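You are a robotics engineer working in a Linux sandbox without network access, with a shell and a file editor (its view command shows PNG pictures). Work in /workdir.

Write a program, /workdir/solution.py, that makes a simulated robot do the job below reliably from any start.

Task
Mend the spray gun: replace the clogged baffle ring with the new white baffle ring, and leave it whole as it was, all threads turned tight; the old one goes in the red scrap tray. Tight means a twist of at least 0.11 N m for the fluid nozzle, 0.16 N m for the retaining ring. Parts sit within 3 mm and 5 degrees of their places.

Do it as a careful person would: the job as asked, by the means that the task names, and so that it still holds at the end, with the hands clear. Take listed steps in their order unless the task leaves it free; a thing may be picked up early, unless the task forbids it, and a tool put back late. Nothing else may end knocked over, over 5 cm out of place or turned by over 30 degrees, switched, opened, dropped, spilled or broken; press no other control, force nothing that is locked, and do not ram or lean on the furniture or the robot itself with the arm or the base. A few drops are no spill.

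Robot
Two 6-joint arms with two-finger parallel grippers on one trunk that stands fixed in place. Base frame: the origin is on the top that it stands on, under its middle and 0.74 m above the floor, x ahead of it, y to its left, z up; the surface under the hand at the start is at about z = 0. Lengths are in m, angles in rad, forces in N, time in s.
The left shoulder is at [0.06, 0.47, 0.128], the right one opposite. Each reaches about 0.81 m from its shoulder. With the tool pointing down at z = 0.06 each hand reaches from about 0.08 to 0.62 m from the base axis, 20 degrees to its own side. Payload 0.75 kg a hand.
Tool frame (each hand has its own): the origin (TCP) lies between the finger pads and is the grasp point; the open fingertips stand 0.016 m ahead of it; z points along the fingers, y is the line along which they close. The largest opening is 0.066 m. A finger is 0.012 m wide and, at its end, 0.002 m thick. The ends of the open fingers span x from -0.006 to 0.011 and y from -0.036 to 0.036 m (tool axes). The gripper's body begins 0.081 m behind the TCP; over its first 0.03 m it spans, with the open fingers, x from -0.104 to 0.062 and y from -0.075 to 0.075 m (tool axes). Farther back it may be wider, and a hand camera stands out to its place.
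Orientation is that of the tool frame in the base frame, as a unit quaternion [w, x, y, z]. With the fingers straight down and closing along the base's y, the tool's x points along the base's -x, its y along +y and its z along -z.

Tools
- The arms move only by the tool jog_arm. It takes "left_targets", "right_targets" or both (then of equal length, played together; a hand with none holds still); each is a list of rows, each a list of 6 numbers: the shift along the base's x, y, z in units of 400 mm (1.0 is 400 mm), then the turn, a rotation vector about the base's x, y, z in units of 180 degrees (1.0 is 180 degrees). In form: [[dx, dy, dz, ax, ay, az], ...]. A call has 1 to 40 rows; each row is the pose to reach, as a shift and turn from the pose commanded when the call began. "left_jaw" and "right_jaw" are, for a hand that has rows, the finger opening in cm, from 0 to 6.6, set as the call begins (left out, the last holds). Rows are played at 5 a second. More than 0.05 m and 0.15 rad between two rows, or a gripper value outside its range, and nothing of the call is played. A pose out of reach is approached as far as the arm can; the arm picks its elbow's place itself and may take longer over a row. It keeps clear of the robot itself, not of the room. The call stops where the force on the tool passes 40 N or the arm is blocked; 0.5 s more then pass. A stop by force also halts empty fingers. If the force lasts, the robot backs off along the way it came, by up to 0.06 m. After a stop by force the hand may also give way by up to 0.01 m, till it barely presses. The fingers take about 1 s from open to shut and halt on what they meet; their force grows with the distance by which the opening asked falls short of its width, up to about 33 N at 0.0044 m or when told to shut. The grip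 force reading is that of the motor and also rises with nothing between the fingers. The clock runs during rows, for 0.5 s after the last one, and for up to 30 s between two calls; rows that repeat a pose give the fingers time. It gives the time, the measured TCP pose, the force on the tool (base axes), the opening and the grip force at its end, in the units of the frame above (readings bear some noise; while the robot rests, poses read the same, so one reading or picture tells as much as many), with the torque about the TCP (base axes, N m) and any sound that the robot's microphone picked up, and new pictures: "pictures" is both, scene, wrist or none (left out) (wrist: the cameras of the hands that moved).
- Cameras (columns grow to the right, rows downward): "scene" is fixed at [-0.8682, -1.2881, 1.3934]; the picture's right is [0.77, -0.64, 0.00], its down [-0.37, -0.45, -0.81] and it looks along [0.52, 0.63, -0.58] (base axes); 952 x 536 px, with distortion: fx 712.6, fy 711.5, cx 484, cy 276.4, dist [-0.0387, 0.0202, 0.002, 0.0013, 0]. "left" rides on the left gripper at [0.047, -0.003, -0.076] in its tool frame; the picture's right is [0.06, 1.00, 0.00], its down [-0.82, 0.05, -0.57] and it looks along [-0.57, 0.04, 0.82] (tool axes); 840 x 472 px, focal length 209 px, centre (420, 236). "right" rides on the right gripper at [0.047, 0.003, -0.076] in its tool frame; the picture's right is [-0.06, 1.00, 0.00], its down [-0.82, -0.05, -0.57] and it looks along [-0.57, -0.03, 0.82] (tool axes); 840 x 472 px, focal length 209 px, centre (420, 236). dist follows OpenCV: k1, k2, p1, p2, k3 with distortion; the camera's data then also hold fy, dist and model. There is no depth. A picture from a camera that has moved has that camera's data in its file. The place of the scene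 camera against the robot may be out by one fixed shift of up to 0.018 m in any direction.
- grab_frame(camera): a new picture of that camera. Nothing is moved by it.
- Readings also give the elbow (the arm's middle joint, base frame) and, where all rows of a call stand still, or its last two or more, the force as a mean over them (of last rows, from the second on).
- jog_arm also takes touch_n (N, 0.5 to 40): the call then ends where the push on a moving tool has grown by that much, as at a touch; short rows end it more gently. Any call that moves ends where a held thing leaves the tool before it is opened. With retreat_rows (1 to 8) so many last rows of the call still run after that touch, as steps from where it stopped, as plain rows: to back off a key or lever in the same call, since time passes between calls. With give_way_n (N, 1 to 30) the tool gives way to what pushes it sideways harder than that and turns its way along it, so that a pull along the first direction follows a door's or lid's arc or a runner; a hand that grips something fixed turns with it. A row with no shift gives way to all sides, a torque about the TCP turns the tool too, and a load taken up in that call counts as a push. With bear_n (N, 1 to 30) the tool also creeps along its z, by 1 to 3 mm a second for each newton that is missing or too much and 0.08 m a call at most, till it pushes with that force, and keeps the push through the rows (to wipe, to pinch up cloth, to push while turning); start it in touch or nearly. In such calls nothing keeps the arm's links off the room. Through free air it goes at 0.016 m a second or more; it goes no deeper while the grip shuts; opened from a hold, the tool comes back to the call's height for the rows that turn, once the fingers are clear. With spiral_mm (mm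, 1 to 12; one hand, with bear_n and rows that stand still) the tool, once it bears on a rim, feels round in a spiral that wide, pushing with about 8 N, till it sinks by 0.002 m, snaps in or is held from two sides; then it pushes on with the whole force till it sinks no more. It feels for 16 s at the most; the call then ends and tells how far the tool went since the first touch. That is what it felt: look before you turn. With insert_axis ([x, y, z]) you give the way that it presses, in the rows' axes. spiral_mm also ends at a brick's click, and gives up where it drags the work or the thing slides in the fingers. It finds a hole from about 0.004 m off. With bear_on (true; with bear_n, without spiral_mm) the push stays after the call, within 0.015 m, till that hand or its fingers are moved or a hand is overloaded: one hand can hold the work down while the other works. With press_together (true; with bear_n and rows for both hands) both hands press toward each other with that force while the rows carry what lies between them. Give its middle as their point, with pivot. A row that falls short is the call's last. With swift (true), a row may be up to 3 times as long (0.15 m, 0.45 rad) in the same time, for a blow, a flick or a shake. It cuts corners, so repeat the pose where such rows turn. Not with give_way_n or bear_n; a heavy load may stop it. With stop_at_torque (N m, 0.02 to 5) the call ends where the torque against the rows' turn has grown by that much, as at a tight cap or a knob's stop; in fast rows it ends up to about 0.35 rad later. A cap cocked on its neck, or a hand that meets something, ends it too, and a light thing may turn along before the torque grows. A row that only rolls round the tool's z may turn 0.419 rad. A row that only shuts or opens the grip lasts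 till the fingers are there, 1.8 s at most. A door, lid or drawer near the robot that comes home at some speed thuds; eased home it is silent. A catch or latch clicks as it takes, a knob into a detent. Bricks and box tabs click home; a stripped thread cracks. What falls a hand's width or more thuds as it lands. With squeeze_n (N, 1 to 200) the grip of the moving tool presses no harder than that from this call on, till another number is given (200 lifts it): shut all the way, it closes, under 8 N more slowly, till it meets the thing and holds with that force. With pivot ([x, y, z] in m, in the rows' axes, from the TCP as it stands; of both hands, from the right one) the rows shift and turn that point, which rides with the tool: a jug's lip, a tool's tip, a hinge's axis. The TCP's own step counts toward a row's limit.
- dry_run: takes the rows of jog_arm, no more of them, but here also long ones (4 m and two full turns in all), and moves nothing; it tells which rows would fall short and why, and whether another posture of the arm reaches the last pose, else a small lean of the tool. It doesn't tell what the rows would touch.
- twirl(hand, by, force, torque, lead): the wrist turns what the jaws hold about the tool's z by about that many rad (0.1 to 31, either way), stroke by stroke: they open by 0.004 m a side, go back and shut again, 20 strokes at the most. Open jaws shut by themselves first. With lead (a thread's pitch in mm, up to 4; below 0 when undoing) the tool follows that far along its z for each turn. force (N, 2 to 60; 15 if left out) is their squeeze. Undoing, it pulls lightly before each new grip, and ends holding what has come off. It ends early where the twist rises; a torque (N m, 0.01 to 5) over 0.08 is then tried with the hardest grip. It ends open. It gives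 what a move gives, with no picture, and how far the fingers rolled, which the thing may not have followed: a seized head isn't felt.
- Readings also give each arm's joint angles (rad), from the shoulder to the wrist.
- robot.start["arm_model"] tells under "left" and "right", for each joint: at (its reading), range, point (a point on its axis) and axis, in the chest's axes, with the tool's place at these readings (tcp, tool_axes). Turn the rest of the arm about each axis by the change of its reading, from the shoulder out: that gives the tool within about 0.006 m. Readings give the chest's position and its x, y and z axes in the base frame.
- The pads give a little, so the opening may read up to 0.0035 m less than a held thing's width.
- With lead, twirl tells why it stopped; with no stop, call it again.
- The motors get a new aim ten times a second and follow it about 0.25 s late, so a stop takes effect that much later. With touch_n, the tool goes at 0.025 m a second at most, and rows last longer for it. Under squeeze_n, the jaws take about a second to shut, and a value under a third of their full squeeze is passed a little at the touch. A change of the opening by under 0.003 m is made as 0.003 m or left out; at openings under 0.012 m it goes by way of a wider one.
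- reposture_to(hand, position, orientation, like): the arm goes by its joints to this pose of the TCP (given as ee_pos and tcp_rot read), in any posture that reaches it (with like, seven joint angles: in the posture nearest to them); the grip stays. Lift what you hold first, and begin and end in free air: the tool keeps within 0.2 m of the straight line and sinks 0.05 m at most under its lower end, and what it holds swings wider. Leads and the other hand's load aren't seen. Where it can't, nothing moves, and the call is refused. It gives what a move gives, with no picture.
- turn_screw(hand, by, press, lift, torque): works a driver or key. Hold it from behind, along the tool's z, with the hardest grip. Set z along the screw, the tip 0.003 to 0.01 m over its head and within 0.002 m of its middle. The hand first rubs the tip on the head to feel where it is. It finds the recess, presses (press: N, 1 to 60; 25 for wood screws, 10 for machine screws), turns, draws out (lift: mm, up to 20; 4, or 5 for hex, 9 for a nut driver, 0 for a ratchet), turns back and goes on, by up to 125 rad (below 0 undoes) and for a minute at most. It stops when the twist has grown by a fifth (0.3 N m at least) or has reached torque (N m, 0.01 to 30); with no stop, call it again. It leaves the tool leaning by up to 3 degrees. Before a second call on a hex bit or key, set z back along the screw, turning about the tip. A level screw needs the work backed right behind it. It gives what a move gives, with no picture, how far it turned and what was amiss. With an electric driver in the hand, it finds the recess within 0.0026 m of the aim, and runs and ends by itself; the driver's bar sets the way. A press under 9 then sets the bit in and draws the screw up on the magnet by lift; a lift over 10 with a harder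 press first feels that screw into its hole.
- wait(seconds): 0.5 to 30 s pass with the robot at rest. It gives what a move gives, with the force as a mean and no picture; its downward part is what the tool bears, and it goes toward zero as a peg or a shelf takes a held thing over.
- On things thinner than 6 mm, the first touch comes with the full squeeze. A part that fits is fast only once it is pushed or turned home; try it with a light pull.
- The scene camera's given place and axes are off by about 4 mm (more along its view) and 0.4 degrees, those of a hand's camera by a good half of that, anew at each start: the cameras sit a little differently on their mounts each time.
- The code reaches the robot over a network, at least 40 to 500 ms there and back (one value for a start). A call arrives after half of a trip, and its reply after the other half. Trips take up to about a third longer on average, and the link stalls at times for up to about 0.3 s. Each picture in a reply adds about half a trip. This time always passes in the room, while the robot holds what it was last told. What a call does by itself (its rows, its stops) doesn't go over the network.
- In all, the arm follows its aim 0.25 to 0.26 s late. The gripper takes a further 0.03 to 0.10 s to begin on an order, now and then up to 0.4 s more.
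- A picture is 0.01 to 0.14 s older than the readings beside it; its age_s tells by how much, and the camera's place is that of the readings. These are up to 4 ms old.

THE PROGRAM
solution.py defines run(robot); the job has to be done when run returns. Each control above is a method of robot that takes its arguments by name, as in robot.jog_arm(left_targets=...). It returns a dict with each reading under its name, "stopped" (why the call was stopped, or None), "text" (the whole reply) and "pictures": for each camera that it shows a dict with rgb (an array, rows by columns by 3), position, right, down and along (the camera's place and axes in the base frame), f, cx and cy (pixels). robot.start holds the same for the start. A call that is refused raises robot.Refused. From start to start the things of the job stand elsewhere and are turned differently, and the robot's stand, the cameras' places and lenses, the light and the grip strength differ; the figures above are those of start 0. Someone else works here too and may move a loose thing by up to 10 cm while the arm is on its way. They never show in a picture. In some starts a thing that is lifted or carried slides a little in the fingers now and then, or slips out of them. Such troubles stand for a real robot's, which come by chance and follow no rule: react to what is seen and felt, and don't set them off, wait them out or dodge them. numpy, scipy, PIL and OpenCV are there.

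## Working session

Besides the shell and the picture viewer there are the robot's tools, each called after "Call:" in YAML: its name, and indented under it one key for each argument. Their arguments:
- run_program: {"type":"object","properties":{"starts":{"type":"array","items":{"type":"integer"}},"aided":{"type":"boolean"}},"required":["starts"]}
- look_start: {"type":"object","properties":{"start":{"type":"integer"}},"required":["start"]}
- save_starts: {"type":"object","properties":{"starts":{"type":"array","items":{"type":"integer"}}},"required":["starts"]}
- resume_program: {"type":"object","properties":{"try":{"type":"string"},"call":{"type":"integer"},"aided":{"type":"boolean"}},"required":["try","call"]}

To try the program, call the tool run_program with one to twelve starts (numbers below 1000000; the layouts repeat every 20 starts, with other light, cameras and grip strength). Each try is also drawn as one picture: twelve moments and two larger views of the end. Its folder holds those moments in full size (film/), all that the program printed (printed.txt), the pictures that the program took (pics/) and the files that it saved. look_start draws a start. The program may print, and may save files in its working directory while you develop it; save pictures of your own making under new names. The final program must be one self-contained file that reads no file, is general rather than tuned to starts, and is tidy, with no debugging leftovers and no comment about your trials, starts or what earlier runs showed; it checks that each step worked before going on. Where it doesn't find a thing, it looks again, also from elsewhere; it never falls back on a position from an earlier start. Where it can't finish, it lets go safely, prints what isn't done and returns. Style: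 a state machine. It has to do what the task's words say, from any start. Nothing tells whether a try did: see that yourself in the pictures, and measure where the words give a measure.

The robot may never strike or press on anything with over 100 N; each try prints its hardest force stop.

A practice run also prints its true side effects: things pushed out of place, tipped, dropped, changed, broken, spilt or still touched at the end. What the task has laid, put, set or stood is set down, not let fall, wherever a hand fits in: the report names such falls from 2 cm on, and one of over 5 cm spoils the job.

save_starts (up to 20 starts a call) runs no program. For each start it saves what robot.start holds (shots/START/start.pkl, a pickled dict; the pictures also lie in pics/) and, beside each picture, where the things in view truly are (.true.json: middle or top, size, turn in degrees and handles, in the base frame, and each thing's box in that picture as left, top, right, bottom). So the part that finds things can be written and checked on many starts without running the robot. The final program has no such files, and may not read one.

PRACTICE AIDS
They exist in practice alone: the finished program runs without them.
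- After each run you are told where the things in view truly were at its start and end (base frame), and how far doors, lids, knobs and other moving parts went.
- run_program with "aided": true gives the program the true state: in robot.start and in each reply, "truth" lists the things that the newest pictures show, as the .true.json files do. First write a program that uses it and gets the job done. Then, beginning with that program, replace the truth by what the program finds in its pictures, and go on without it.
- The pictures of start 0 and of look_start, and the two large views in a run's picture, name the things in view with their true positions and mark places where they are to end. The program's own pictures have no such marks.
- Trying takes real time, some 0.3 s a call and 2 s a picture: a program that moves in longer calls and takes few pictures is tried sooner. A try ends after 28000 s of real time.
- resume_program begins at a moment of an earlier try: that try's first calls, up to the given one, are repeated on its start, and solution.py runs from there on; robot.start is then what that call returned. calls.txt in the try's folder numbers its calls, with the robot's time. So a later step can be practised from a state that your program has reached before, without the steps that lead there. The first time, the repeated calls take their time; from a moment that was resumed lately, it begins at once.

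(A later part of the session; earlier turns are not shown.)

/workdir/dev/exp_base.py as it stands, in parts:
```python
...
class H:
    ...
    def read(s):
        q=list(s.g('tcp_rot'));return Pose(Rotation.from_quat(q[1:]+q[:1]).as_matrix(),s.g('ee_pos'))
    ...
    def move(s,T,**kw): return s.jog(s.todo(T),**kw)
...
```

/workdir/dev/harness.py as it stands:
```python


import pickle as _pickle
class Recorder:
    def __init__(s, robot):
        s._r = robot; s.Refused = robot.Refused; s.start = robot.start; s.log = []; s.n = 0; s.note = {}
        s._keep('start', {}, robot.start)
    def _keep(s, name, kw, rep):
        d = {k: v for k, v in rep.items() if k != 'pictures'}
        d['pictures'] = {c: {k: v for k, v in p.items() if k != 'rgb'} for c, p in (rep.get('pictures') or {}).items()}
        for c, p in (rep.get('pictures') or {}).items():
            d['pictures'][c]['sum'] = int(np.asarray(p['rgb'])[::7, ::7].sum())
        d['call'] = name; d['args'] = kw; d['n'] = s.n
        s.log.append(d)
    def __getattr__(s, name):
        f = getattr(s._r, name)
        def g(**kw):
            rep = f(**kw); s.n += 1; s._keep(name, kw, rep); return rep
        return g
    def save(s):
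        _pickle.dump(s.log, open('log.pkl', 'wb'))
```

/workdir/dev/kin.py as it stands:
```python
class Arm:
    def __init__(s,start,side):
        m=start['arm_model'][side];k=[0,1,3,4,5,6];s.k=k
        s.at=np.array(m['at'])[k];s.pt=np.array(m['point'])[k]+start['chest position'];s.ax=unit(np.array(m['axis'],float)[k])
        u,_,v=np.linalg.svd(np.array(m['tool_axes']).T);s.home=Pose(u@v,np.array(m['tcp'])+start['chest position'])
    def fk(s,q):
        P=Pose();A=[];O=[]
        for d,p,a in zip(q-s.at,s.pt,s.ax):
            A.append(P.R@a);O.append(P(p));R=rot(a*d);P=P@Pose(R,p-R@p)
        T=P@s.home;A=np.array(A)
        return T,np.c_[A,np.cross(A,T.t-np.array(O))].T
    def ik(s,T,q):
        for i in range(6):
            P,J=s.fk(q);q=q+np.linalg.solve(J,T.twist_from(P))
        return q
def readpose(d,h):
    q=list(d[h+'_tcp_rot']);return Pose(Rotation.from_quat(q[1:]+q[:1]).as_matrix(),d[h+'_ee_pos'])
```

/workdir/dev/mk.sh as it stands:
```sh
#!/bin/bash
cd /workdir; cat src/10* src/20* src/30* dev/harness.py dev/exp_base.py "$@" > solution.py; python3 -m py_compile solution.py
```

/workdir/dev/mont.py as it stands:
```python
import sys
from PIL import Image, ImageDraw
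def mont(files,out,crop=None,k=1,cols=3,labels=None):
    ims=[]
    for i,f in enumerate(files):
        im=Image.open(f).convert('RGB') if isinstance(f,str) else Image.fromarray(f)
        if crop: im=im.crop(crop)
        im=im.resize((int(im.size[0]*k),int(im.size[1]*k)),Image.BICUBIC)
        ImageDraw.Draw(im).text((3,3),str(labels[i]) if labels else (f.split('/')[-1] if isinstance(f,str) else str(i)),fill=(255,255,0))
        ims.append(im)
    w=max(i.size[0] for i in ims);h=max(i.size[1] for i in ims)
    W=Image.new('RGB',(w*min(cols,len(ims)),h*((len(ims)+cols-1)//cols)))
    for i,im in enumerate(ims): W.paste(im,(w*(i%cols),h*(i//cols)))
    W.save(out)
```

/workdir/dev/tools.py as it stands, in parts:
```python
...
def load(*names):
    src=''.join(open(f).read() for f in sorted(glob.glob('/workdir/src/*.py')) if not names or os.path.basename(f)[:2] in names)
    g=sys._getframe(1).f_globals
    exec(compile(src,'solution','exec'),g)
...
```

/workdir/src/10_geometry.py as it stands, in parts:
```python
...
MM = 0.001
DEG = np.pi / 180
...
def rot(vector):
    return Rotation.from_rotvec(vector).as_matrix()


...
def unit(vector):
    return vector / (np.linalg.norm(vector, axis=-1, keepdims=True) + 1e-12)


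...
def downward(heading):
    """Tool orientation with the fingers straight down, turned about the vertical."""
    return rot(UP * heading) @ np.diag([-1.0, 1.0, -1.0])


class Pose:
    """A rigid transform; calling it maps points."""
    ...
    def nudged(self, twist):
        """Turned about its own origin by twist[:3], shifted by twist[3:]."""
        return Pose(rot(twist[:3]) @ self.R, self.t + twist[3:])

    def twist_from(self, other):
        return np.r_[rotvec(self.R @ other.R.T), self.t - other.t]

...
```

```bash
cd /workdir; cat > dev/plot.py <<'E'
import numpy as np,cv2
COL=[(200,0,0),(0,140,0),(0,0,220),(200,120,0),(150,0,150),(0,150,150)]
def panel(series,title='',w=560,h=300,lines=False):
    im=np.full((h,w,3),255,np.uint8)
    X=np.concatenate([np.asarray(s[0],float) for s in series]);Y=np.concatenate([np.asarray(s[1],float) for s in series])
    x0,x1,y0,y1=np.nanmin(X),np.nanmax(X),np.nanmin(Y),np.nanmax(Y);dx=(x1-x0)*.05+1e-9;dy=(y1-y0)*.05+1e-9;x0-=dx;x1+=dx;y0-=dy;y1+=dy
    P=lambda x,y:(int(45+(x-x0)/(x1-x0)*(w-50)),int(h-18-(y-y0)/(y1-y0)*(h-36)))
    def ticks(a,b):
        st=10**np.floor(np.log10((b-a)/2.5));st*=next(k for k in (1,2,5,10) if (b-a)/(st*k)<8);return np.arange(np.ceil(a/st),b/st)*st
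    for t in ticks(x0,x1): cv2.line(im,P(t,y0),P(t,y1),(225,225,225));cv2.putText(im,'%g'%round(t,6),(P(t,y0)[0]-8,h-4),0,.38,(0,0,0))
    for t in ticks(y0,y1): cv2.line(im,P(x0,t),P(x1,t),(225,225,225));cv2.putText(im,'%g'%round(t,6),(2,P(x0,t)[1]+4),0,.38,(0,0,0))
    for s,c in zip(series,COL*5):
        pts=[P(x,y) for x,y in zip(*s[:2]) if np.isfinite(x) and np.isfinite(y)]
        for p in pts: cv2.circle(im,p,2,c,-1)
        if lines: cv2.polylines(im,[np.array(pts)],False,c,1,cv2.LINE_AA)
    cv2.putText(im,title,(50,13),0,.45,(0,0,0));return im
def save(panels,out,cols=3):
    from mont import mont
    mont(panels,out,cols=cols,labels=['']*len(panels))
E
cat > dev/id1.py <<'E'
import sys;sys.path.insert(0,'/workdir/dev')
from tools import *
import plot
load('10');exec(open('/workdir/dev/kin.py').read())
def chain(path,side='right'):
    L=pickle.load(open(path,'rb'));A=Arm(L[0],side);cmd=Pose(downward(0),readpose(L[0],side).t);out=[];q=np.array(L[0][side+'_joint angles'])[A.k]
    for d in L[1:]:
        if d['call']=='jog_arm' and side+'_targets' in d['args']:
            r=np.array(d['args'][side+'_targets'][-1]);cmd=cmd.nudged(np.r_[r[3:]*np.pi,r[:3]*.4])
        if side+'_ee_pos' in d:
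            qr=np.array(d[side+'_joint angles'])[A.k];R=readpose(d,side);q=A.ik(R,qr);qc=A.ik(cmd,q)
            out.append(dict(n=d['n'],q=q,qr=qr,qc=qc,read=R,cmd=cmd,F=np.r_[d[side+'_wrist_torque'],d[side+'_wrist_force']],t=d['time'],J=A.fk(q)[1]))
        if 'fit' in d: out[-1]['true']=Pose(*d['fit'][:2])
    return A,out
if __name__=='__main__':
    A,o=chain(sys.argv[1])
    q=np.array([x['q'] for x in o]);qc=np.array([x['qc'] for x in o]);qr=np.array([x['qr'] for x in o])
    print('q-qr',(q-qr).mean(0)*1000,(q-qr).std(0)*1000)
    tau=np.array([x['J'].T@x['F'] for x in o])
    dq=np.diff(q,axis=0);lag=(qc-q)[1:]
    P=[plot.panel([(np.clip(dq[8:95,j]*1000,-20,20),lag[8:95,j]*1000),(np.clip(dq[95:,j]*1000,-20,20),lag[95:,j]*1000)],f'lag vs dq j{j+1} mrad') for j in range(6)]
    P+=[plot.panel([(lag[8:,j]*1000,tau[9:,j])],f'tau vs lag j{j+1}') for j in range(6)]
    plot.save(P,'/workdir/v/a.png')
E
python3 dev/id1.py runs/008_start9/log.pkl
```

```text
q-qr [ 0.11  0.15  0.13 -0.09 -0.23  0.35] [0.64 1.23 1.68 0.97 1.37 0.98]
```

View /workdir/v/a.png

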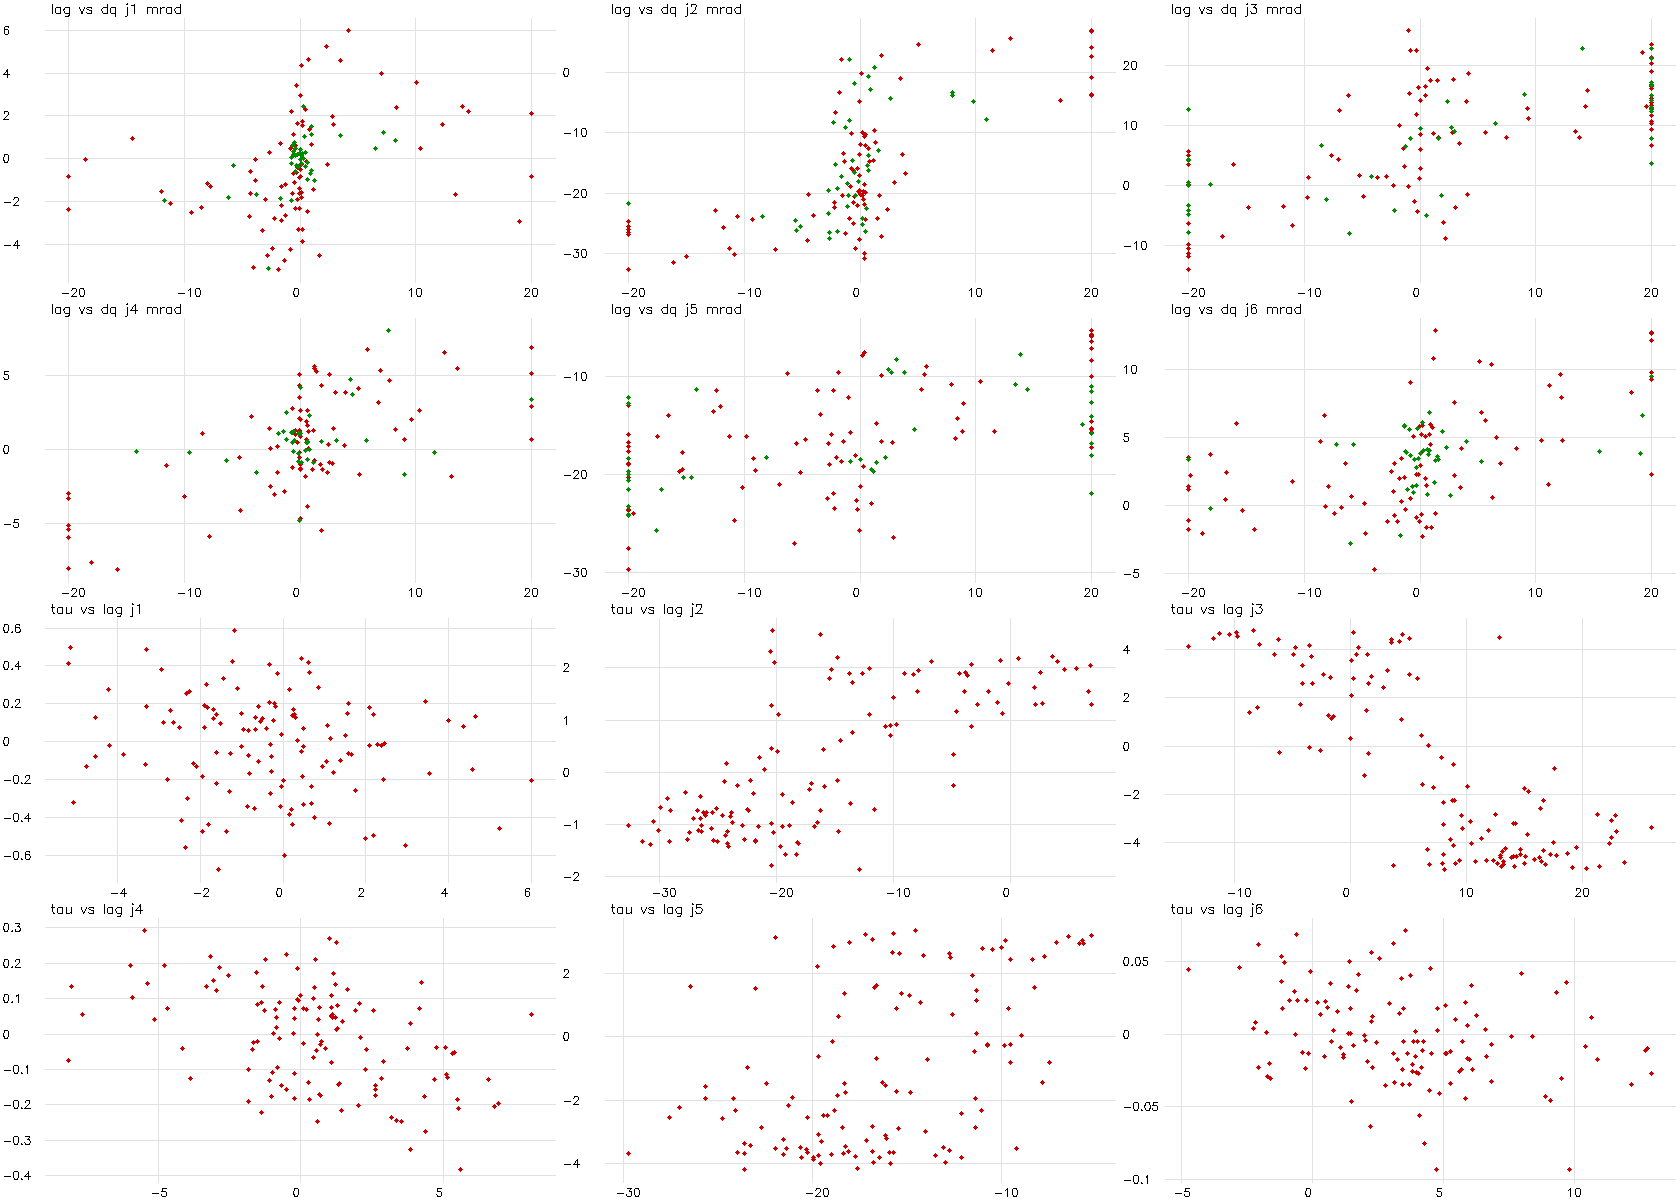

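```bash
cd /workdir; cat > dev/id2.py <<'E'
import sys;sys.path.insert(0,'/workdir/dev')
from id1 import *
A,o=chain(sys.argv[1])
q=np.array([x['qr'] for x in o]);qc=np.array([x['qc'] for x in o]);n=np.arange(len(q))
a,b=int(sys.argv[2]),int(sys.argv[3])
P=[plot.panel([(n[a:b],(q[a:b,j]-q[a:b,j].mean())*1000),(n[a:b],(qc[a:b,j]-qc[a:b,j].mean())*1000)],f'q red, qc green j{j+1} mrad',w=850,h=330,lines=True) for j in range(6)]
plot.save(P,'/workdir/v/a.png',2)
E
python3 dev/id2.py runs/008_start9/log.pkl 8 62
```

```text
(no output)
```

View /workdir/v/a.png

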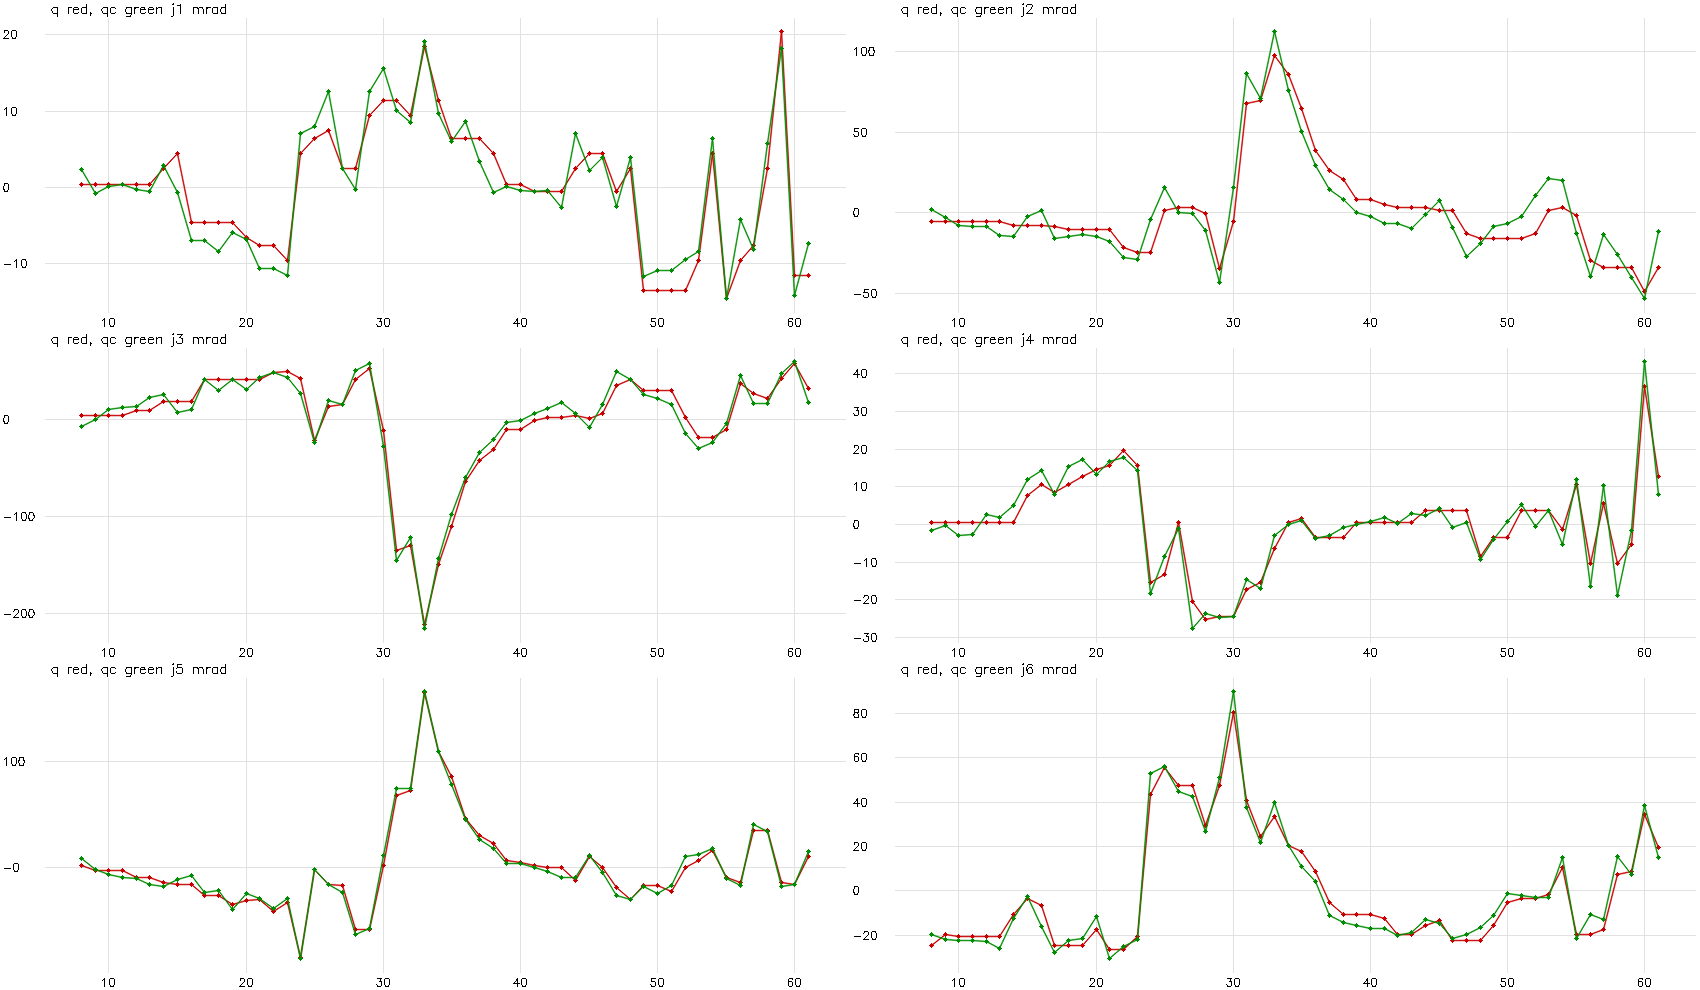

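```bash
cd /workdir; cat > dev/id3.py <<'E'
import sys;sys.path.insert(0,'/workdir/dev')
from id1 import *
for f in ['runs/008_start9/log.pkl','runs/008_start14/log.pkl']:
    A,o=chain(f)
    for a,b in zip(o[-25:-1],o[-24:]):
        s=''
        if 'true' in b: e=b['true'].twist_from(b['read']);s=f'err {e[:3]/DEG} {e[3:]/MM}'
        print(b['n'],'dcmd',(b['cmd'].t-a['cmd'].t)[2].round(3),'read',b['read'].t/MM,'dq',(b['qr']-a['qr'])*1000,'lag',((b['qc']-b['qr'])*1000).round(0),'F',b['F'][3:],s)
E
python3 dev/id3.py
```

```text
171 dcmd -0.003 read [209.  -25.1 221.8] dq [ 8.  0.  2. -9. -5. 14.] lag [ -0. -18.  10.   0. -20.   5.] F [3.8 8.9 3. ] 
172 dcmd 0.006 read [208.7 -26.  226.8] dq [  0.   0. -17.   0.  17.   0.] lag [ -0. -13.   0.   0. -15.   6.] F [-2.8 -7.3 -6.2] err [-0.47 -1.38  2.  ] [-0.82  2.59 -2.7 ]
174 dcmd 0.006 read [208.8 -26.1 235.6] dq [ -1.   0. -28.   0.  21.   2.] lag [  1.  -9.   0.   0. -12.   4.] F [ -3.4 -13.3  -6.9] err [-0.54 -1.44  2.09] [-1.18  2.62 -2.58]
176 dcmd 0.006 read [208.5 -27.1 242.9] dq [  0.   0. -27.   0.  25.   0.] lag [  1.  -3.  -2.   1. -14.   5.] F [ -5.  -14.4  -7.6] err [-0.51 -1.35  2.08] [-1.13  2.57 -1.93]
178 dcmd 0.006 read [208.4 -26.8 250.9] dq [  0.   9. -40.   0.  28.   0.] lag [  1.  -5.   7.   1. -17.   6.] F [ -5.8 -15.6  -9.3] err [-0.5  -1.36  1.99] [-0.72  2.86 -1.84]
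180 dcmd 0.006 read [208.6 -27.1 256.6] dq [  0.   7. -31.   0.  26.   0.] lag [  1.  -5.   6.   1. -18.   6.] F [ -5.  -15.2  -8.9] err [-0.48 -1.37  2.02] [-1.28  2.74 -1.49]
182 dcmd -0.006 read [209.1 -25.2 251.8] dq [  0.   0.  17.   0. -19.   0.] lag [  1. -12.  21.   1. -24.   6.] F [3.  8.4 6.8] err [-0.48 -1.39  2.01] [-1.03  2.67 -1.82]
184 dcmd -0.006 read [209.4 -24.2 243.3] dq [  1.   0.  30.   0. -25.   0.] lag [ -0. -19.  22.   1. -24.   5.] F [ 3.8 12.3  7. ] err [-0.52 -1.31  2.12] [-1.01  2.61 -2.03]
186 dcmd -0.006 read [209.5 -24.2 232.9] dq [  0.   0.  37.   0. -24.   0.] lag [ -0. -25.  14.   0. -23.   4.] F [ 5.9 17.5  7. ] err [-0.57 -1.43  2.08] [-1.39  2.63 -2.51]
188 dcmd -0.006 read [209.2 -23.8 225. ] dq [  0.  -2.  26.   0. -25.   0.] lag [ -0. -27.  16.   0. -22.   4.] F [ 6.9 19.2  5.7] err [-0.62 -1.46  2.07] [-0.84  2.61 -2.62]
190 dcmd -0.006 read [209.2 -24.1 219. ] dq [  0.  -5.  30.   0. -22.   0.] lag [ -0. -27.  13.   0. -22.   3.] F [ 7.5 19.2  6.1] err [-0.55 -1.46  2.06] [-0.82  2.6  -2.62]
192 dcmd 0.006 read [208.6 -25.8 221.3] dq [ 0. -2. -6.  0. 12.  0.] lag [ -0. -20.  -8.   0. -12.   4.] F [-0.2  0.2 -6.3] err [-0.54 -1.44  2.05] [-0.73  2.51 -2.73]
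194 dcmd 0.006 read [208.6 -25.7 230.6] dq [  0.   0. -31.   0.  24.   0.] lag [ -0. -16.  -5.   0. -12.   4.] F [-1.8 -4.4 -7.1] err [-0.51 -1.34  2.06] [-0.79  2.36 -2.68]
196 dcmd 0.006 read [208.6 -26.4 240.1] dq [  0.   0. -32.   0.  25.   0.] lag [ -0. -10.  -2.   1. -14.   5.] F [ -2.2 -10.6  -7. ] err [-0.55 -1.39  2.09] [-1.04  2.62 -2.21]
198 dcmd 0.006 read [208.5 -27.  249.3] dq [  0.   0. -31.   0.  24.   0.] lag [ -0.  -3.  -2.   1. -13.   6.] F [ -4.7 -13.9  -8.4] err [-0.42 -1.34  2.11] [-1.01  2.59 -1.9 ]
200 dcmd 0.006 read [208.9 -26.4 257.2] dq [  0.  10. -44.   0.  32.   0.] lag [ -0.  -6.  10.   1. -20.   6.] F [ -5.7 -15.9  -9.3] err [-0.42 -1.31  2.01] [-1.42  2.57 -1.75]
202 dcmd -0.006 read [209.2 -24.9 250.5] dq [  0.   0.  23.   0. -23.   2.] lag [ -0. -13.  19.   1. -22.   4.] F [ 4.3 10.1  5.8] err [-0.47 -1.38  2.1 ] [-1.    2.78 -1.99]
204 dcmd -0.006 read [209.2 -24.5 240. ] dq [  0.   0.  35.   0. -26.  -2.] lag [ -0. -20.  15.   1. -21.   5.] F [ 5.  16.1  7.9] err [-0.55 -1.37  2.07] [-1.08  2.76 -2.23]
206 dcmd -0.006 read [209.6 -24.1 231.2] dq [  0.   0.  31.   0. -25.   0.] lag [ -0. -26.  13.   0. -19.   4.] F [ 7.2 19.   6.4] err [-0.54 -1.42  2.03] [-1.4   2.9  -2.61]
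208 dcmd -0.006 read [209.2 -23.5 225.3] dq [  0.  -1.  23.   0. -19.   0.] lag [ -0. -29.  18.   0. -24.   4.] F [ 6.4 18.9  7.1] err [-0.59 -1.36  2.12] [-0.74  2.47 -2.64]
210 dcmd -0.006 read [209.3 -23.8 218.6] dq [  0.  -7.  32.   0. -26.   0.] lag [ -0. -27.  13.   0. -20.   3.] F [ 6.6 18.9  6.2] err [-0.56 -1.33  2.12] [-0.81  2.42 -2.84]
212 dcmd 0.0 read [209.2 -24.5 219.1] dq [ 0. -4.  3.  0. -2.  0.] lag [ -0. -23.  10.   0. -18.   3.] F [ 5.  14.5  3.9] 
213 dcmd 0.0 read [208.8 -24.7 219.6] dq [ 0. -2.  2.  0.  0.  0.] lag [ -0. -21.   8.   0. -18.   3.] F [ 4.  12.4  3.1] 
214 dcmd 0.0 read [208.9 -25.1 220.4] dq [ 0. -1.  1. -2.  0.  0.] lag [ -0. -20.   7.   2. -18.   3.] F [2.8 9.1 2.9] 
173 dcmd -0.003 read [267.  -96.3 222.1] dq [  6.  -1.   6.  -5. -11.  15.] lag [ -1. -16.   9.   1. -16.   3.] F [6.1 8.8 4.7] 
174 dcmd 0.006 read [266.1 -97.9 224.4] dq [ 0.  0. -7.  0. 16.  0.] lag [ -1. -15.  -6.   1. -11.   3.] F [-1.8 -1.6 -6.5] err [-0.17  1.43 -6.35] [-0.64 -2.4   0.54]
176 dcmd 0.006 read [266.3 -97.3 232.1] dq [  0.   0. -27.   0.  19.   0.] lag [ -1. -13.  -2.   1.  -9.   2.] F [-2.1 -5.6 -5.7] err [-0.15  1.51 -6.2 ] [-0.34 -2.32  0.16]
178 dcmd 0.006 read [265.8 -98.  238.5] dq [  0.   0. -21.  -2.  21.   0.] lag [ -1. -10.  -5.   3.  -9.   2.] F [-2.2 -5.2 -5.5] err [-0.15  1.54 -6.14] [-0.06 -2.11  0.48]
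180 dcmd 0.006 read [265.6 -98.3 244.7] dq [  1.   0. -21.   0.  19.   0.] lag [-2. -7. -8.  3. -7.  2.] F [-2.6 -5.6 -6.6] err [-0.1   1.64 -6.07] [-0.26 -2.37  0.51]
182 dcmd 0.006 read [265.5 -98.4 252.8] dq [  0.  -2. -26.   0.  23.   0.] lag [-2. -2. -8.  3. -8.  2.] F [-4.7 -8.4 -6.9] err [ 0.04  1.58 -6.01] [-0.58 -2.59  1.24]
184 dcmd -0.006 read [266.5 -96.9 252.2] dq [  0.   2.   2.   0. -10.   0.] lag [ -2.  -7.  16.   3. -20.   2.] F [3.1 6.1 6.2] err [ 0.02  1.64 -6.02] [-0.43 -2.56  0.34]
186 dcmd -0.006 read [266.4 -97.  243.2] dq [  0.   0.  30.   0. -23.   0.] lag [ -2. -10.  10.   3. -18.   2.] F [4.1 6.9 5.2] err [-0.01  1.52 -6.  ] [-0.51 -2.29  0.88]
188 dcmd -0.006 read [266.6 -96.5 238. ] dq [  0.  -2.  17.   0. -17.   0.] lag [ -2. -11.  17.   3. -22.   2.] F [4.6 7.6 5.3] err [ 0.06  1.52 -6.03] [-0.48 -2.34  0.61]
190 dcmd -0.006 read [266.8 -96.5 229.7] dq [  0.   0.  30.   0. -27.   0.] lag [ -2. -13.  10.   3. -16.   3.] F [5.1 9.4 4.9] err [ 0.01  1.46 -6.17] [-0.86 -2.19  0.18]
192 dcmd -0.006 read [266.6 -96.3 224.1] dq [  0.   0.  19.   0. -17.   0.] lag [ -2. -14.  13.   3. -20.   3.] F [5.8 9.6 4.2] err [ 0.01  1.52 -6.15] [-0.67 -2.3   0.53]
194 dcmd 0.006 read [265.6 -98.  226.2] dq [ 0.  0. -7.  0. 14.  2.] lag [ -2. -13.  -2.   3. -13.   1.] F [-1.8 -3.4 -5.5] err [-0.12  1.33 -6.22] [-0.57 -2.15  0.06]
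196 dcmd 0.006 read [265.6 -97.6 232.9] dq [  0.   0. -23.   0.  19.   0.] lag [ -2. -11.  -2.   3. -11.   0.] F [-2.3 -4.1 -6.2] err [-0.21  1.51 -6.19] [-0.45 -2.48  0.12]
198 dcmd 0.006 read [265.6 -97.7 240.4] dq [  0.   0. -24.   0.  21.   0.] lag [ -2.  -8.  -2.   3. -11.   0.] F [-2.7 -6.3 -6.4] err [-0.07  1.61 -6.1 ] [-0.37 -2.32  0.7 ]
200 dcmd 0.006 read [265.4 -98.3 247.2] dq [  0.   0. -23.   0.  21.   0.] lag [ -2.  -5.  -3.   3. -11.  -0.] F [-4.6 -7.9 -7.7] err [ 0.04  1.54 -6.06] [-0.45 -2.19  0.78]
202 dcmd 0.006 read [265.3 -98.6 254.1] dq [  0.   0. -22.   0.  21.   0.] lag [ -2.  -2.  -7.   3. -10.  -0.] F [-5.1 -9.2 -7.2] err [ 0.07  1.5  -6.03] [-0.62 -2.53  0.87]
204 dcmd -0.006 read [265.7 -97.5 250.1] dq [  0.   0.  12.   0. -16.   0.] lag [ -2.  -5.   7.   3. -16.  -0.] F [3.4 5.8 4.6] err [ 0.01  1.51 -6.03] [-0.35 -2.5   0.82]
206 dcmd -0.006 read [266.  -97.1 243.2] dq [  0.   0.  22.   0. -21.   0.] lag [ -2.  -8.   9.   3. -16.   0.] F [4.7 8.1 5.1] err [ 0.04  1.52 -6.05] [-0.57 -2.42  1.  ]
208 dcmd -0.006 read [266.5 -96.3 237.5] dq [  0.   0.  21.   0. -21.   0.] lag [ -2. -11.  12.   3. -16.   0.] F [3.  6.3 4.2] err [-0.02  1.55 -6.08] [-0.53 -2.53  0.25]
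210 dcmd -0.006 read [266.8 -95.6 232.7] dq [  0.   0.  16.   0. -19.   0.] lag [ -2. -13.  19.   3. -18.   1.] F [3.  5.8 5.3] err [-0.    1.58 -6.09] [-0.2  -2.29  0.02]
212 dcmd -0.006 read [267.1 -95.5 226. ] dq [  0.   0.  23.   0. -19.   0.] lag [ -2. -14.  18.   3. -20.   1.] F [4.3 5.5 5.7] err [-0.1   1.48 -6.2 ] [-0.59 -2.25  0.09]
214 dcmd 0.0 read [266.7 -95.6 225.4] dq [ 0. -2.  2.  0. -2.  0.] lag [ -2. -12.  16.   3. -18.   1.] F [2.1 3.7 2.4] 
215 dcmd 0.0 read [266.5 -95.7 225. ] dq [2. 0. 1. 0. 0. 0.] lag [ -4. -12.  15.   3. -18.   1.] F [1.8 2.1 2.7] 
216 dcmd 0.0 read [266.4 -95.8 224.9] dq [ 0.  0.  2.  0. -2.  0.] lag [ -4. -12.  13.   3. -16.   1.] F [1.6 1.7 0.9] 
```

```bash
cd /workdir; cat > dev/e8.py <<'E'
exec_kin=None
class Arm:
    def __init__(s,start,side):
        m=start['arm_model'][side];k=[0,1,3,4,5,6];s.k=k
        s.at=np.array(m['at'])[k];s.pt=np.array(m['point'])[k]+start['chest position'];s.ax=unit(np.array(m['axis'],float)[k])
        u,_,v=np.linalg.svd(np.array(m['tool_axes']).T);s.home=Pose(u@v,np.array(m['tcp'])+start['chest position'])
    def fk(s,q):
        P=Pose();A=[];O=[]
        for d,p,a in zip(q-s.at,s.pt,s.ax):
            A.append(P.R@a);O.append(P(p));R=rot(a*d);P=P@Pose(R,p-R@p)
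        T=P@s.home;A=np.array(A)
        return T,np.c_[A,np.cross(A,T.t-np.array(O))].T
    def ik(s,T,q):
        for i in range(6):
            P,J=s.fk(q);q=q+np.linalg.solve(J,T.twist_from(P))
        return q
W=np.array([3,11.5,8,3.5,4.5,4])*1e-3
def experiment(r):
    L=H(r,'left');L.move(Pose(downward(0),[.25,.42,.3]))
    A=Arm(r.start,'right');home=Pose(downward(0),[.23,-.05,.26])
    rep=r.reposture_to(hand='right',position=list(home.t),orientation=[0,0,1,0]);cmd=[home]
    Q=lambda:np.array(rep['right_joint angles'])[A.k]
    def play(qs):
        rows=[]
        for q in qs:
            T=A.fk(q)[0];tw=T.twist_from(cmd[0]);rows.append([float(x) for x in np.r_[tw[3:]/.4,tw[:3]/np.pi]])
        cmd[0]=T
        return r.jog_arm(right_targets=rows)
    rng=np.random.default_rng(2);b=A.ik(home,Q())-Q()
    for mode in ['plain','dir','dirhold','dither','dither2','dither3']:
        res=[]
        for i in range(30):
            T=home.nudged(np.r_[rng.normal(size=3)*.3*DEG,rng.normal(size=3)*1.5*MM]);q0=Q();qd=A.ik(T,q0);sg=np.clip((qd-q0)/.0015,-1,1)
            if mode=='plain': qs=[qd+b]*2
            if mode=='dir': qs=[qd+b+W*sg]*1
            if mode=='dirhold': qs=[(q0+qd)/2+b+W*sg]+[qd+b+W*sg]*3+[qd+b]
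            if mode=='dither': qs=[qd+b+W*k for k in [1.6,1.6,-1.4,-1.4,1.2,1.2,-1,-1,.8,.8,-.6,-.6,0]]
            if mode=='dither2': qs=[qd+b+W*k*(-1)**n for n,k in enumerate(np.linspace(2.5,.5,12))]+[qd+b]
            if mode=='dither3': qs=[qd+b+W*k*sg0 for sg0 in [np.where(sg>=0,1,-1)] for k in [1.2,1.2,1.2,-1,-1,-1,0]]
            rep=play(qs);e=Q()-qd
            moved=abs(Q()-q0)>.002
            if mode.startswith('dir'): b=b-.3*e*moved
            elif mode!='plain': b=b-.3*e
            else: b=b-.1*e
            res.append(np.r_[e*1000,A.fk(Q())[0].twist_from(T)/np.r_[[DEG]*3,[MM]*3]])
            r.log[-1]['x']=(mode,q0,qd,b.copy())
        res=np.array(res)[6:];print(mode,'rms',np.sqrt((res**2).mean(0)),'b',b*1000)
E
dev/mk.sh dev/e8.py
```

```text
(no output)
```

Call:
run_program:
  starts: [9,14,3]
  aided: true

```text
start 9: the program ran to its end; ended at 354 s after 182 calls; force stops 0; side effects: none; picture: runs/009_start9/film.png
truly, at the start (base frame, m): spray gun vice middle [0.196, 0.033, 0.083], turned -83.0 degrees; white baffle ring middle [0.27, -0.223, 0.019], turned -99.0 degrees; brass air cap middle [0.21, -0.021, 0.173], turned -83.0 degrees; fluid nozzle middle [0.21, -0.021, 0.167], turned -83.0 degrees; retaining ring middle [0.21, -0.021, 0.149], turned -83.0 degrees; red scrap tray inside top [0.232, 0.271, 0.004], turned -106.0 degrees; spray gun leaflet middle [0.496, -0.059, 0.133], turned -97.0 degrees; gun parts board middle [0.238, -0.293, 0.011], turned -99.0 degrees; red scrap tray middle [0.232, 0.271, 0.014], turned -106.0 degrees
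truly, at the end (base frame, m): spray gun vice middle [0.196, 0.033, 0.083], turned -83.0 degrees; white baffle ring middle [0.27, -0.223, 0.019], turned -99.0 degrees; brass air cap middle [0.21, -0.021, 0.173], turned -83.0 degrees; fluid nozzle middle [0.21, -0.021, 0.167], turned -83.0 degrees; retaining ring middle [0.21, -0.021, 0.149], turned -83.0 degrees; red scrap tray inside top [0.232, 0.271, 0.004], turned -106.0 degrees; spray gun leaflet middle [0.496, -0.059, 0.133], turned -97.0 degrees; red scrap tray middle [0.232, 0.271, 0.014], turned -106.0 degrees; gun parts board middle [0.238, -0.293, 0.011], turned -99.0 degrees
plain rms [2.55 8.6  8.69 2.99 5.23 3.72 0.35 0.2  0.21 1.07 1.58 3.23] b [ -1.52 -16.52 -10.79   0.87   1.77  -0.02]
dir rms [2.38 3.76 5.74 2.9  4.17 2.3  0.14 0.17 0.2  0.89 0.9  1.16] b [ -0.87 -17.93  -9.51  -0.33   0.8   -3.37]
dirhold rms [1.42 4.07 4.65 2.1  3.19 2.23 0.18 0.12 0.14 0.64 1.02 1.39] b [ -2.   -17.09  -7.9    1.    -2.56  -2.91]
dither rms [1.7  3.18 5.49 1.63 3.27 2.76 0.14 0.11 0.14 0.63 0.84 1.52] b [ -1.1  -17.5   -4.02   0.8   -0.44  -0.57]
dither2 rms [1.27 2.91 5.32 1.62 3.34 2.46 0.19 0.14 0.12 0.8  0.7  1.68] b [ -0.62 -17.9   -9.68   0.06   1.8   -1.51]
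dither3 rms [1.81 3.15 5.37 1.92 4.72 2.28 0.15 0.14 0.13 0.84 0.84 1.17] b [  0.1  -21.72  -2.98  -0.01  -3.8   -0.02]

start 14: the program ran to its end; ended at 387 s after 182 calls; force stops 0; side effects: none; picture: runs/009_start14/film.png
truly, at the start (base frame, m): spray gun vice middle [0.229, -0.06, 0.083], turned -53.0 degrees; white baffle ring middle [0.32, -0.22, 0.019], turned -90.0 degrees; brass air cap middle [0.267, -0.1, 0.173], turned -53.0 degrees; fluid nozzle middle [0.267, -0.1, 0.167], turned -53.0 degrees; retaining ring middle [0.267, -0.1, 0.149], turned -53.0 degrees; red scrap tray inside top [0.279, 0.224, 0.004], turned -83.0 degrees; spray gun leaflet middle [0.517, -0.115, 0.133], turned -79.0 degrees; gun parts board middle [0.3, -0.295, 0.011], turned -90.0 degrees; red scrap tray middle [0.279, 0.224, 0.014], turned -83.0 degrees
truly, at the end (base frame, m): spray gun vice middle [0.229, -0.06, 0.083], turned -53.0 degrees; white baffle ring middle [0.32, -0.22, 0.019], turned -90.0 degrees; brass air cap middle [0.267, -0.1, 0.173], turned -53.0 degrees; fluid nozzle middle [0.267, -0.1, 0.167], turned -53.0 degrees; retaining ring middle [0.267, -0.1, 0.149], turned -53.0 degrees; red scrap tray inside top [0.279, 0.224, 0.004], turned -83.0 degrees; spray gun leaflet middle [0.517, -0.115, 0.133], turned -79.0 degrees; gun parts board middle [0.3, -0.295, 0.011], turned -90.0 degrees; red scrap tray middle [0.279, 0.224, 0.014], turned -83.0 degrees
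plain rms [2.99 9.61 9.79 2.89 5.77 3.23 0.28 0.19 0.23 1.4  1.86 2.69] b [ -0.25 -15.53 -10.09   0.81  -0.26   1.03]
dir rms [1.99 4.74 6.77 2.5  3.86 3.12 0.12 0.15 0.19 0.75 0.96 1.11] b [  0.07 -16.47 -13.87   0.66   3.16  -0.96]
dirhold rms [1.89 3.92 5.76 1.98 4.96 2.58 0.21 0.13 0.17 0.77 1.09 2.2 ] b [ -0.04 -16.62  -9.75   0.51  -0.87  -0.2 ]
dither rms [2.16 4.4  6.86 1.7  4.19 2.88 0.25 0.12 0.11 0.96 1.08 2.33] b [ -0.84 -12.13 -13.84   1.52   4.09   0.25]
dither2 rms [2.11 4.7  6.94 2.01 5.09 3.1  0.28 0.09 0.15 0.89 0.97 2.29] b [  0.64 -14.49 -10.76   0.18   3.19   1.3 ]
dither3 rms [1.76 4.36 7.08 2.21 5.47 2.81 0.16 0.13 0.17 0.88 1.07 1.57] b [ -0.64 -13.68 -12.99   0.71   1.05  -0.63]

start 3: the program ran to its end; ended at 382 s after 182 calls; force stops 0; side effects: none; picture: runs/009_start3/film.png
truly, at the start (base frame, m): spray gun vice middle [0.232, 0.079, 0.083], turned -111.0 degrees; white baffle ring middle [0.255, -0.173, 0.019], turned -81.0 degrees; brass air cap middle [0.218, 0.025, 0.173], turned -111.0 degrees; fluid nozzle middle [0.218, 0.025, 0.167], turned -111.0 degrees; retaining ring middle [0.218, 0.025, 0.149], turned -111.0 degrees; red scrap tray inside top [0.219, 0.304, 0.004], turned -120.0 degrees; first print browser page middle [0.313, -0.692, 0.553], turned to -44.0 degrees (shut -55.0, open 55.0); red scrap tray middle [0.219, 0.304, 0.014], turned -120.0 degrees; second print browser page middle [0.296, -0.757, 0.553], turned to -36.0 degrees (shut -55.0, open 55.0); spray gun leaflet middle [0.483, -0.053, 0.133], turned -82.0 degrees; gun parts board middle [0.247, -0.251, 0.011], turned -81.0 degrees
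truly, at the end (base frame, m): spray gun vice middle [0.232, 0.079, 0.083], turned -111.0 degrees; white baffle ring middle [0.255, -0.173, 0.019], turned -81.0 degrees; brass air cap middle [0.218, 0.025, 0.173], turned -111.0 degrees; fluid nozzle middle [0.218, 0.025, 0.167], turned -111.0 degrees; retaining ring middle [0.218, 0.025, 0.149], turned -111.0 degrees; red scrap tray inside top [0.219, 0.304, 0.004], turned -120.0 degrees; spray gun leaflet middle [0.483, -0.053, 0.133], turned -82.0 degrees; red scrap tray middle [0.219, 0.304, 0.014], turned -120.0 degrees; gun parts board middle [0.247, -0.251, 0.011], turned -81.0 degrees
truly, parts that move: first print browser page turns from -55 (shut) to 55 (open) degrees: -44 at the start, -44 to -44 on the way, -44 at the end; second print browser page turns from -55 (shut) to 55 (open) degrees: -36 at the start, -36 to -36 on the way, -36 at the end
plain rms [2.   9.65 7.94 2.87 5.21 3.65 0.38 0.23 0.23 1.12 1.65 2.88] b [ -0.21 -17.53  -8.92   0.66  -0.09   0.17]
dir rms [2.53 5.87 8.46 1.9  5.2  2.84 0.17 0.12 0.17 0.96 1.12 1.08] b [ -1.12 -16.55 -12.42   0.99   2.39  -0.64]
dirhold rms [1.33 2.75 4.48 2.19 3.9  1.54 0.14 0.15 0.07 0.53 0.64 1.04] b [ -0.33 -15.22 -13.59  -0.99   3.06   0.86]
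dither rms [1.72 4.46 6.58 1.32 4.38 2.47 0.26 0.1  0.14 0.84 0.89 2.21] b [ -0.14 -17.43  -8.34   1.18   3.03  -0.48]
dither2 rms [1.68 4.3  4.94 1.25 3.72 2.64 0.24 0.09 0.12 0.76 0.98 1.97] b [ -0.67 -18.05  -7.38   0.73   1.09  -0.61]
dither3 rms [1.72 3.68 7.48 2.   3.43 2.69 0.19 0.09 0.13 0.82 0.93 1.19] b [  1.44 -17.61  -9.34  -0.27   0.31   1.07]
```

```bash
cd /workdir; cat > dev/id4.py <<'E'
import sys;sys.path.insert(0,'/workdir/dev')
from id1 import *
L=pickle.load(open(sys.argv[1],'rb'));A=Arm(L[0],'right');cmd=Pose(downward(0),[.23,-.05,.26])
lag=[];tw=[];Q=[];QC=[]
for d in L[3:]:
    r=np.array(d['args']['right_targets'][-1]);cmd=cmd.nudged(np.r_[r[3:]*np.pi,r[:3]*.4])
    q=np.array(d['right_joint angles'])[A.k];qc=A.ik(cmd,q);lag.append(qc-q);tw.append(cmd.twist_from(A.fk(q)[0])/np.r_[[DEG]*3,[MM]*3]);Q.append(q);QC.append(qc)
lag=np.array(lag)*1000;tw=np.array(tw);n=np.arange(len(lag));Q=np.array(Q)*1000;QC=np.array(QC)*1000
P=[plot.panel([(n[90:],lag[90:,j])],f'lag j{j+1}',lines=True) for j in range(6)]+[plot.panel([(QC[90:,j],Q[90:,j])],f'q vs qc j{j+1}') for j in range(6)]
plot.save(P,'/workdir/v/a.png');print(np.corrcoef(lag[90:].T))
E
python3 dev/id4.py runs/009_start9/log.pkl
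```

```text
[[ 1.    0.05 -0.26 -0.24  0.14  0.41]
 [ 0.05  1.   -0.56 -0.01  0.29 -0.04]
 [-0.26 -0.56  1.    0.24 -0.71 -0.12]
 [-0.24 -0.01  0.24  1.    0.02 -0.01]
 [ 0.14  0.29 -0.71  0.02  1.    0.11]
 [ 0.41 -0.04 -0.12 -0.01  0.11  1.  ]]
```

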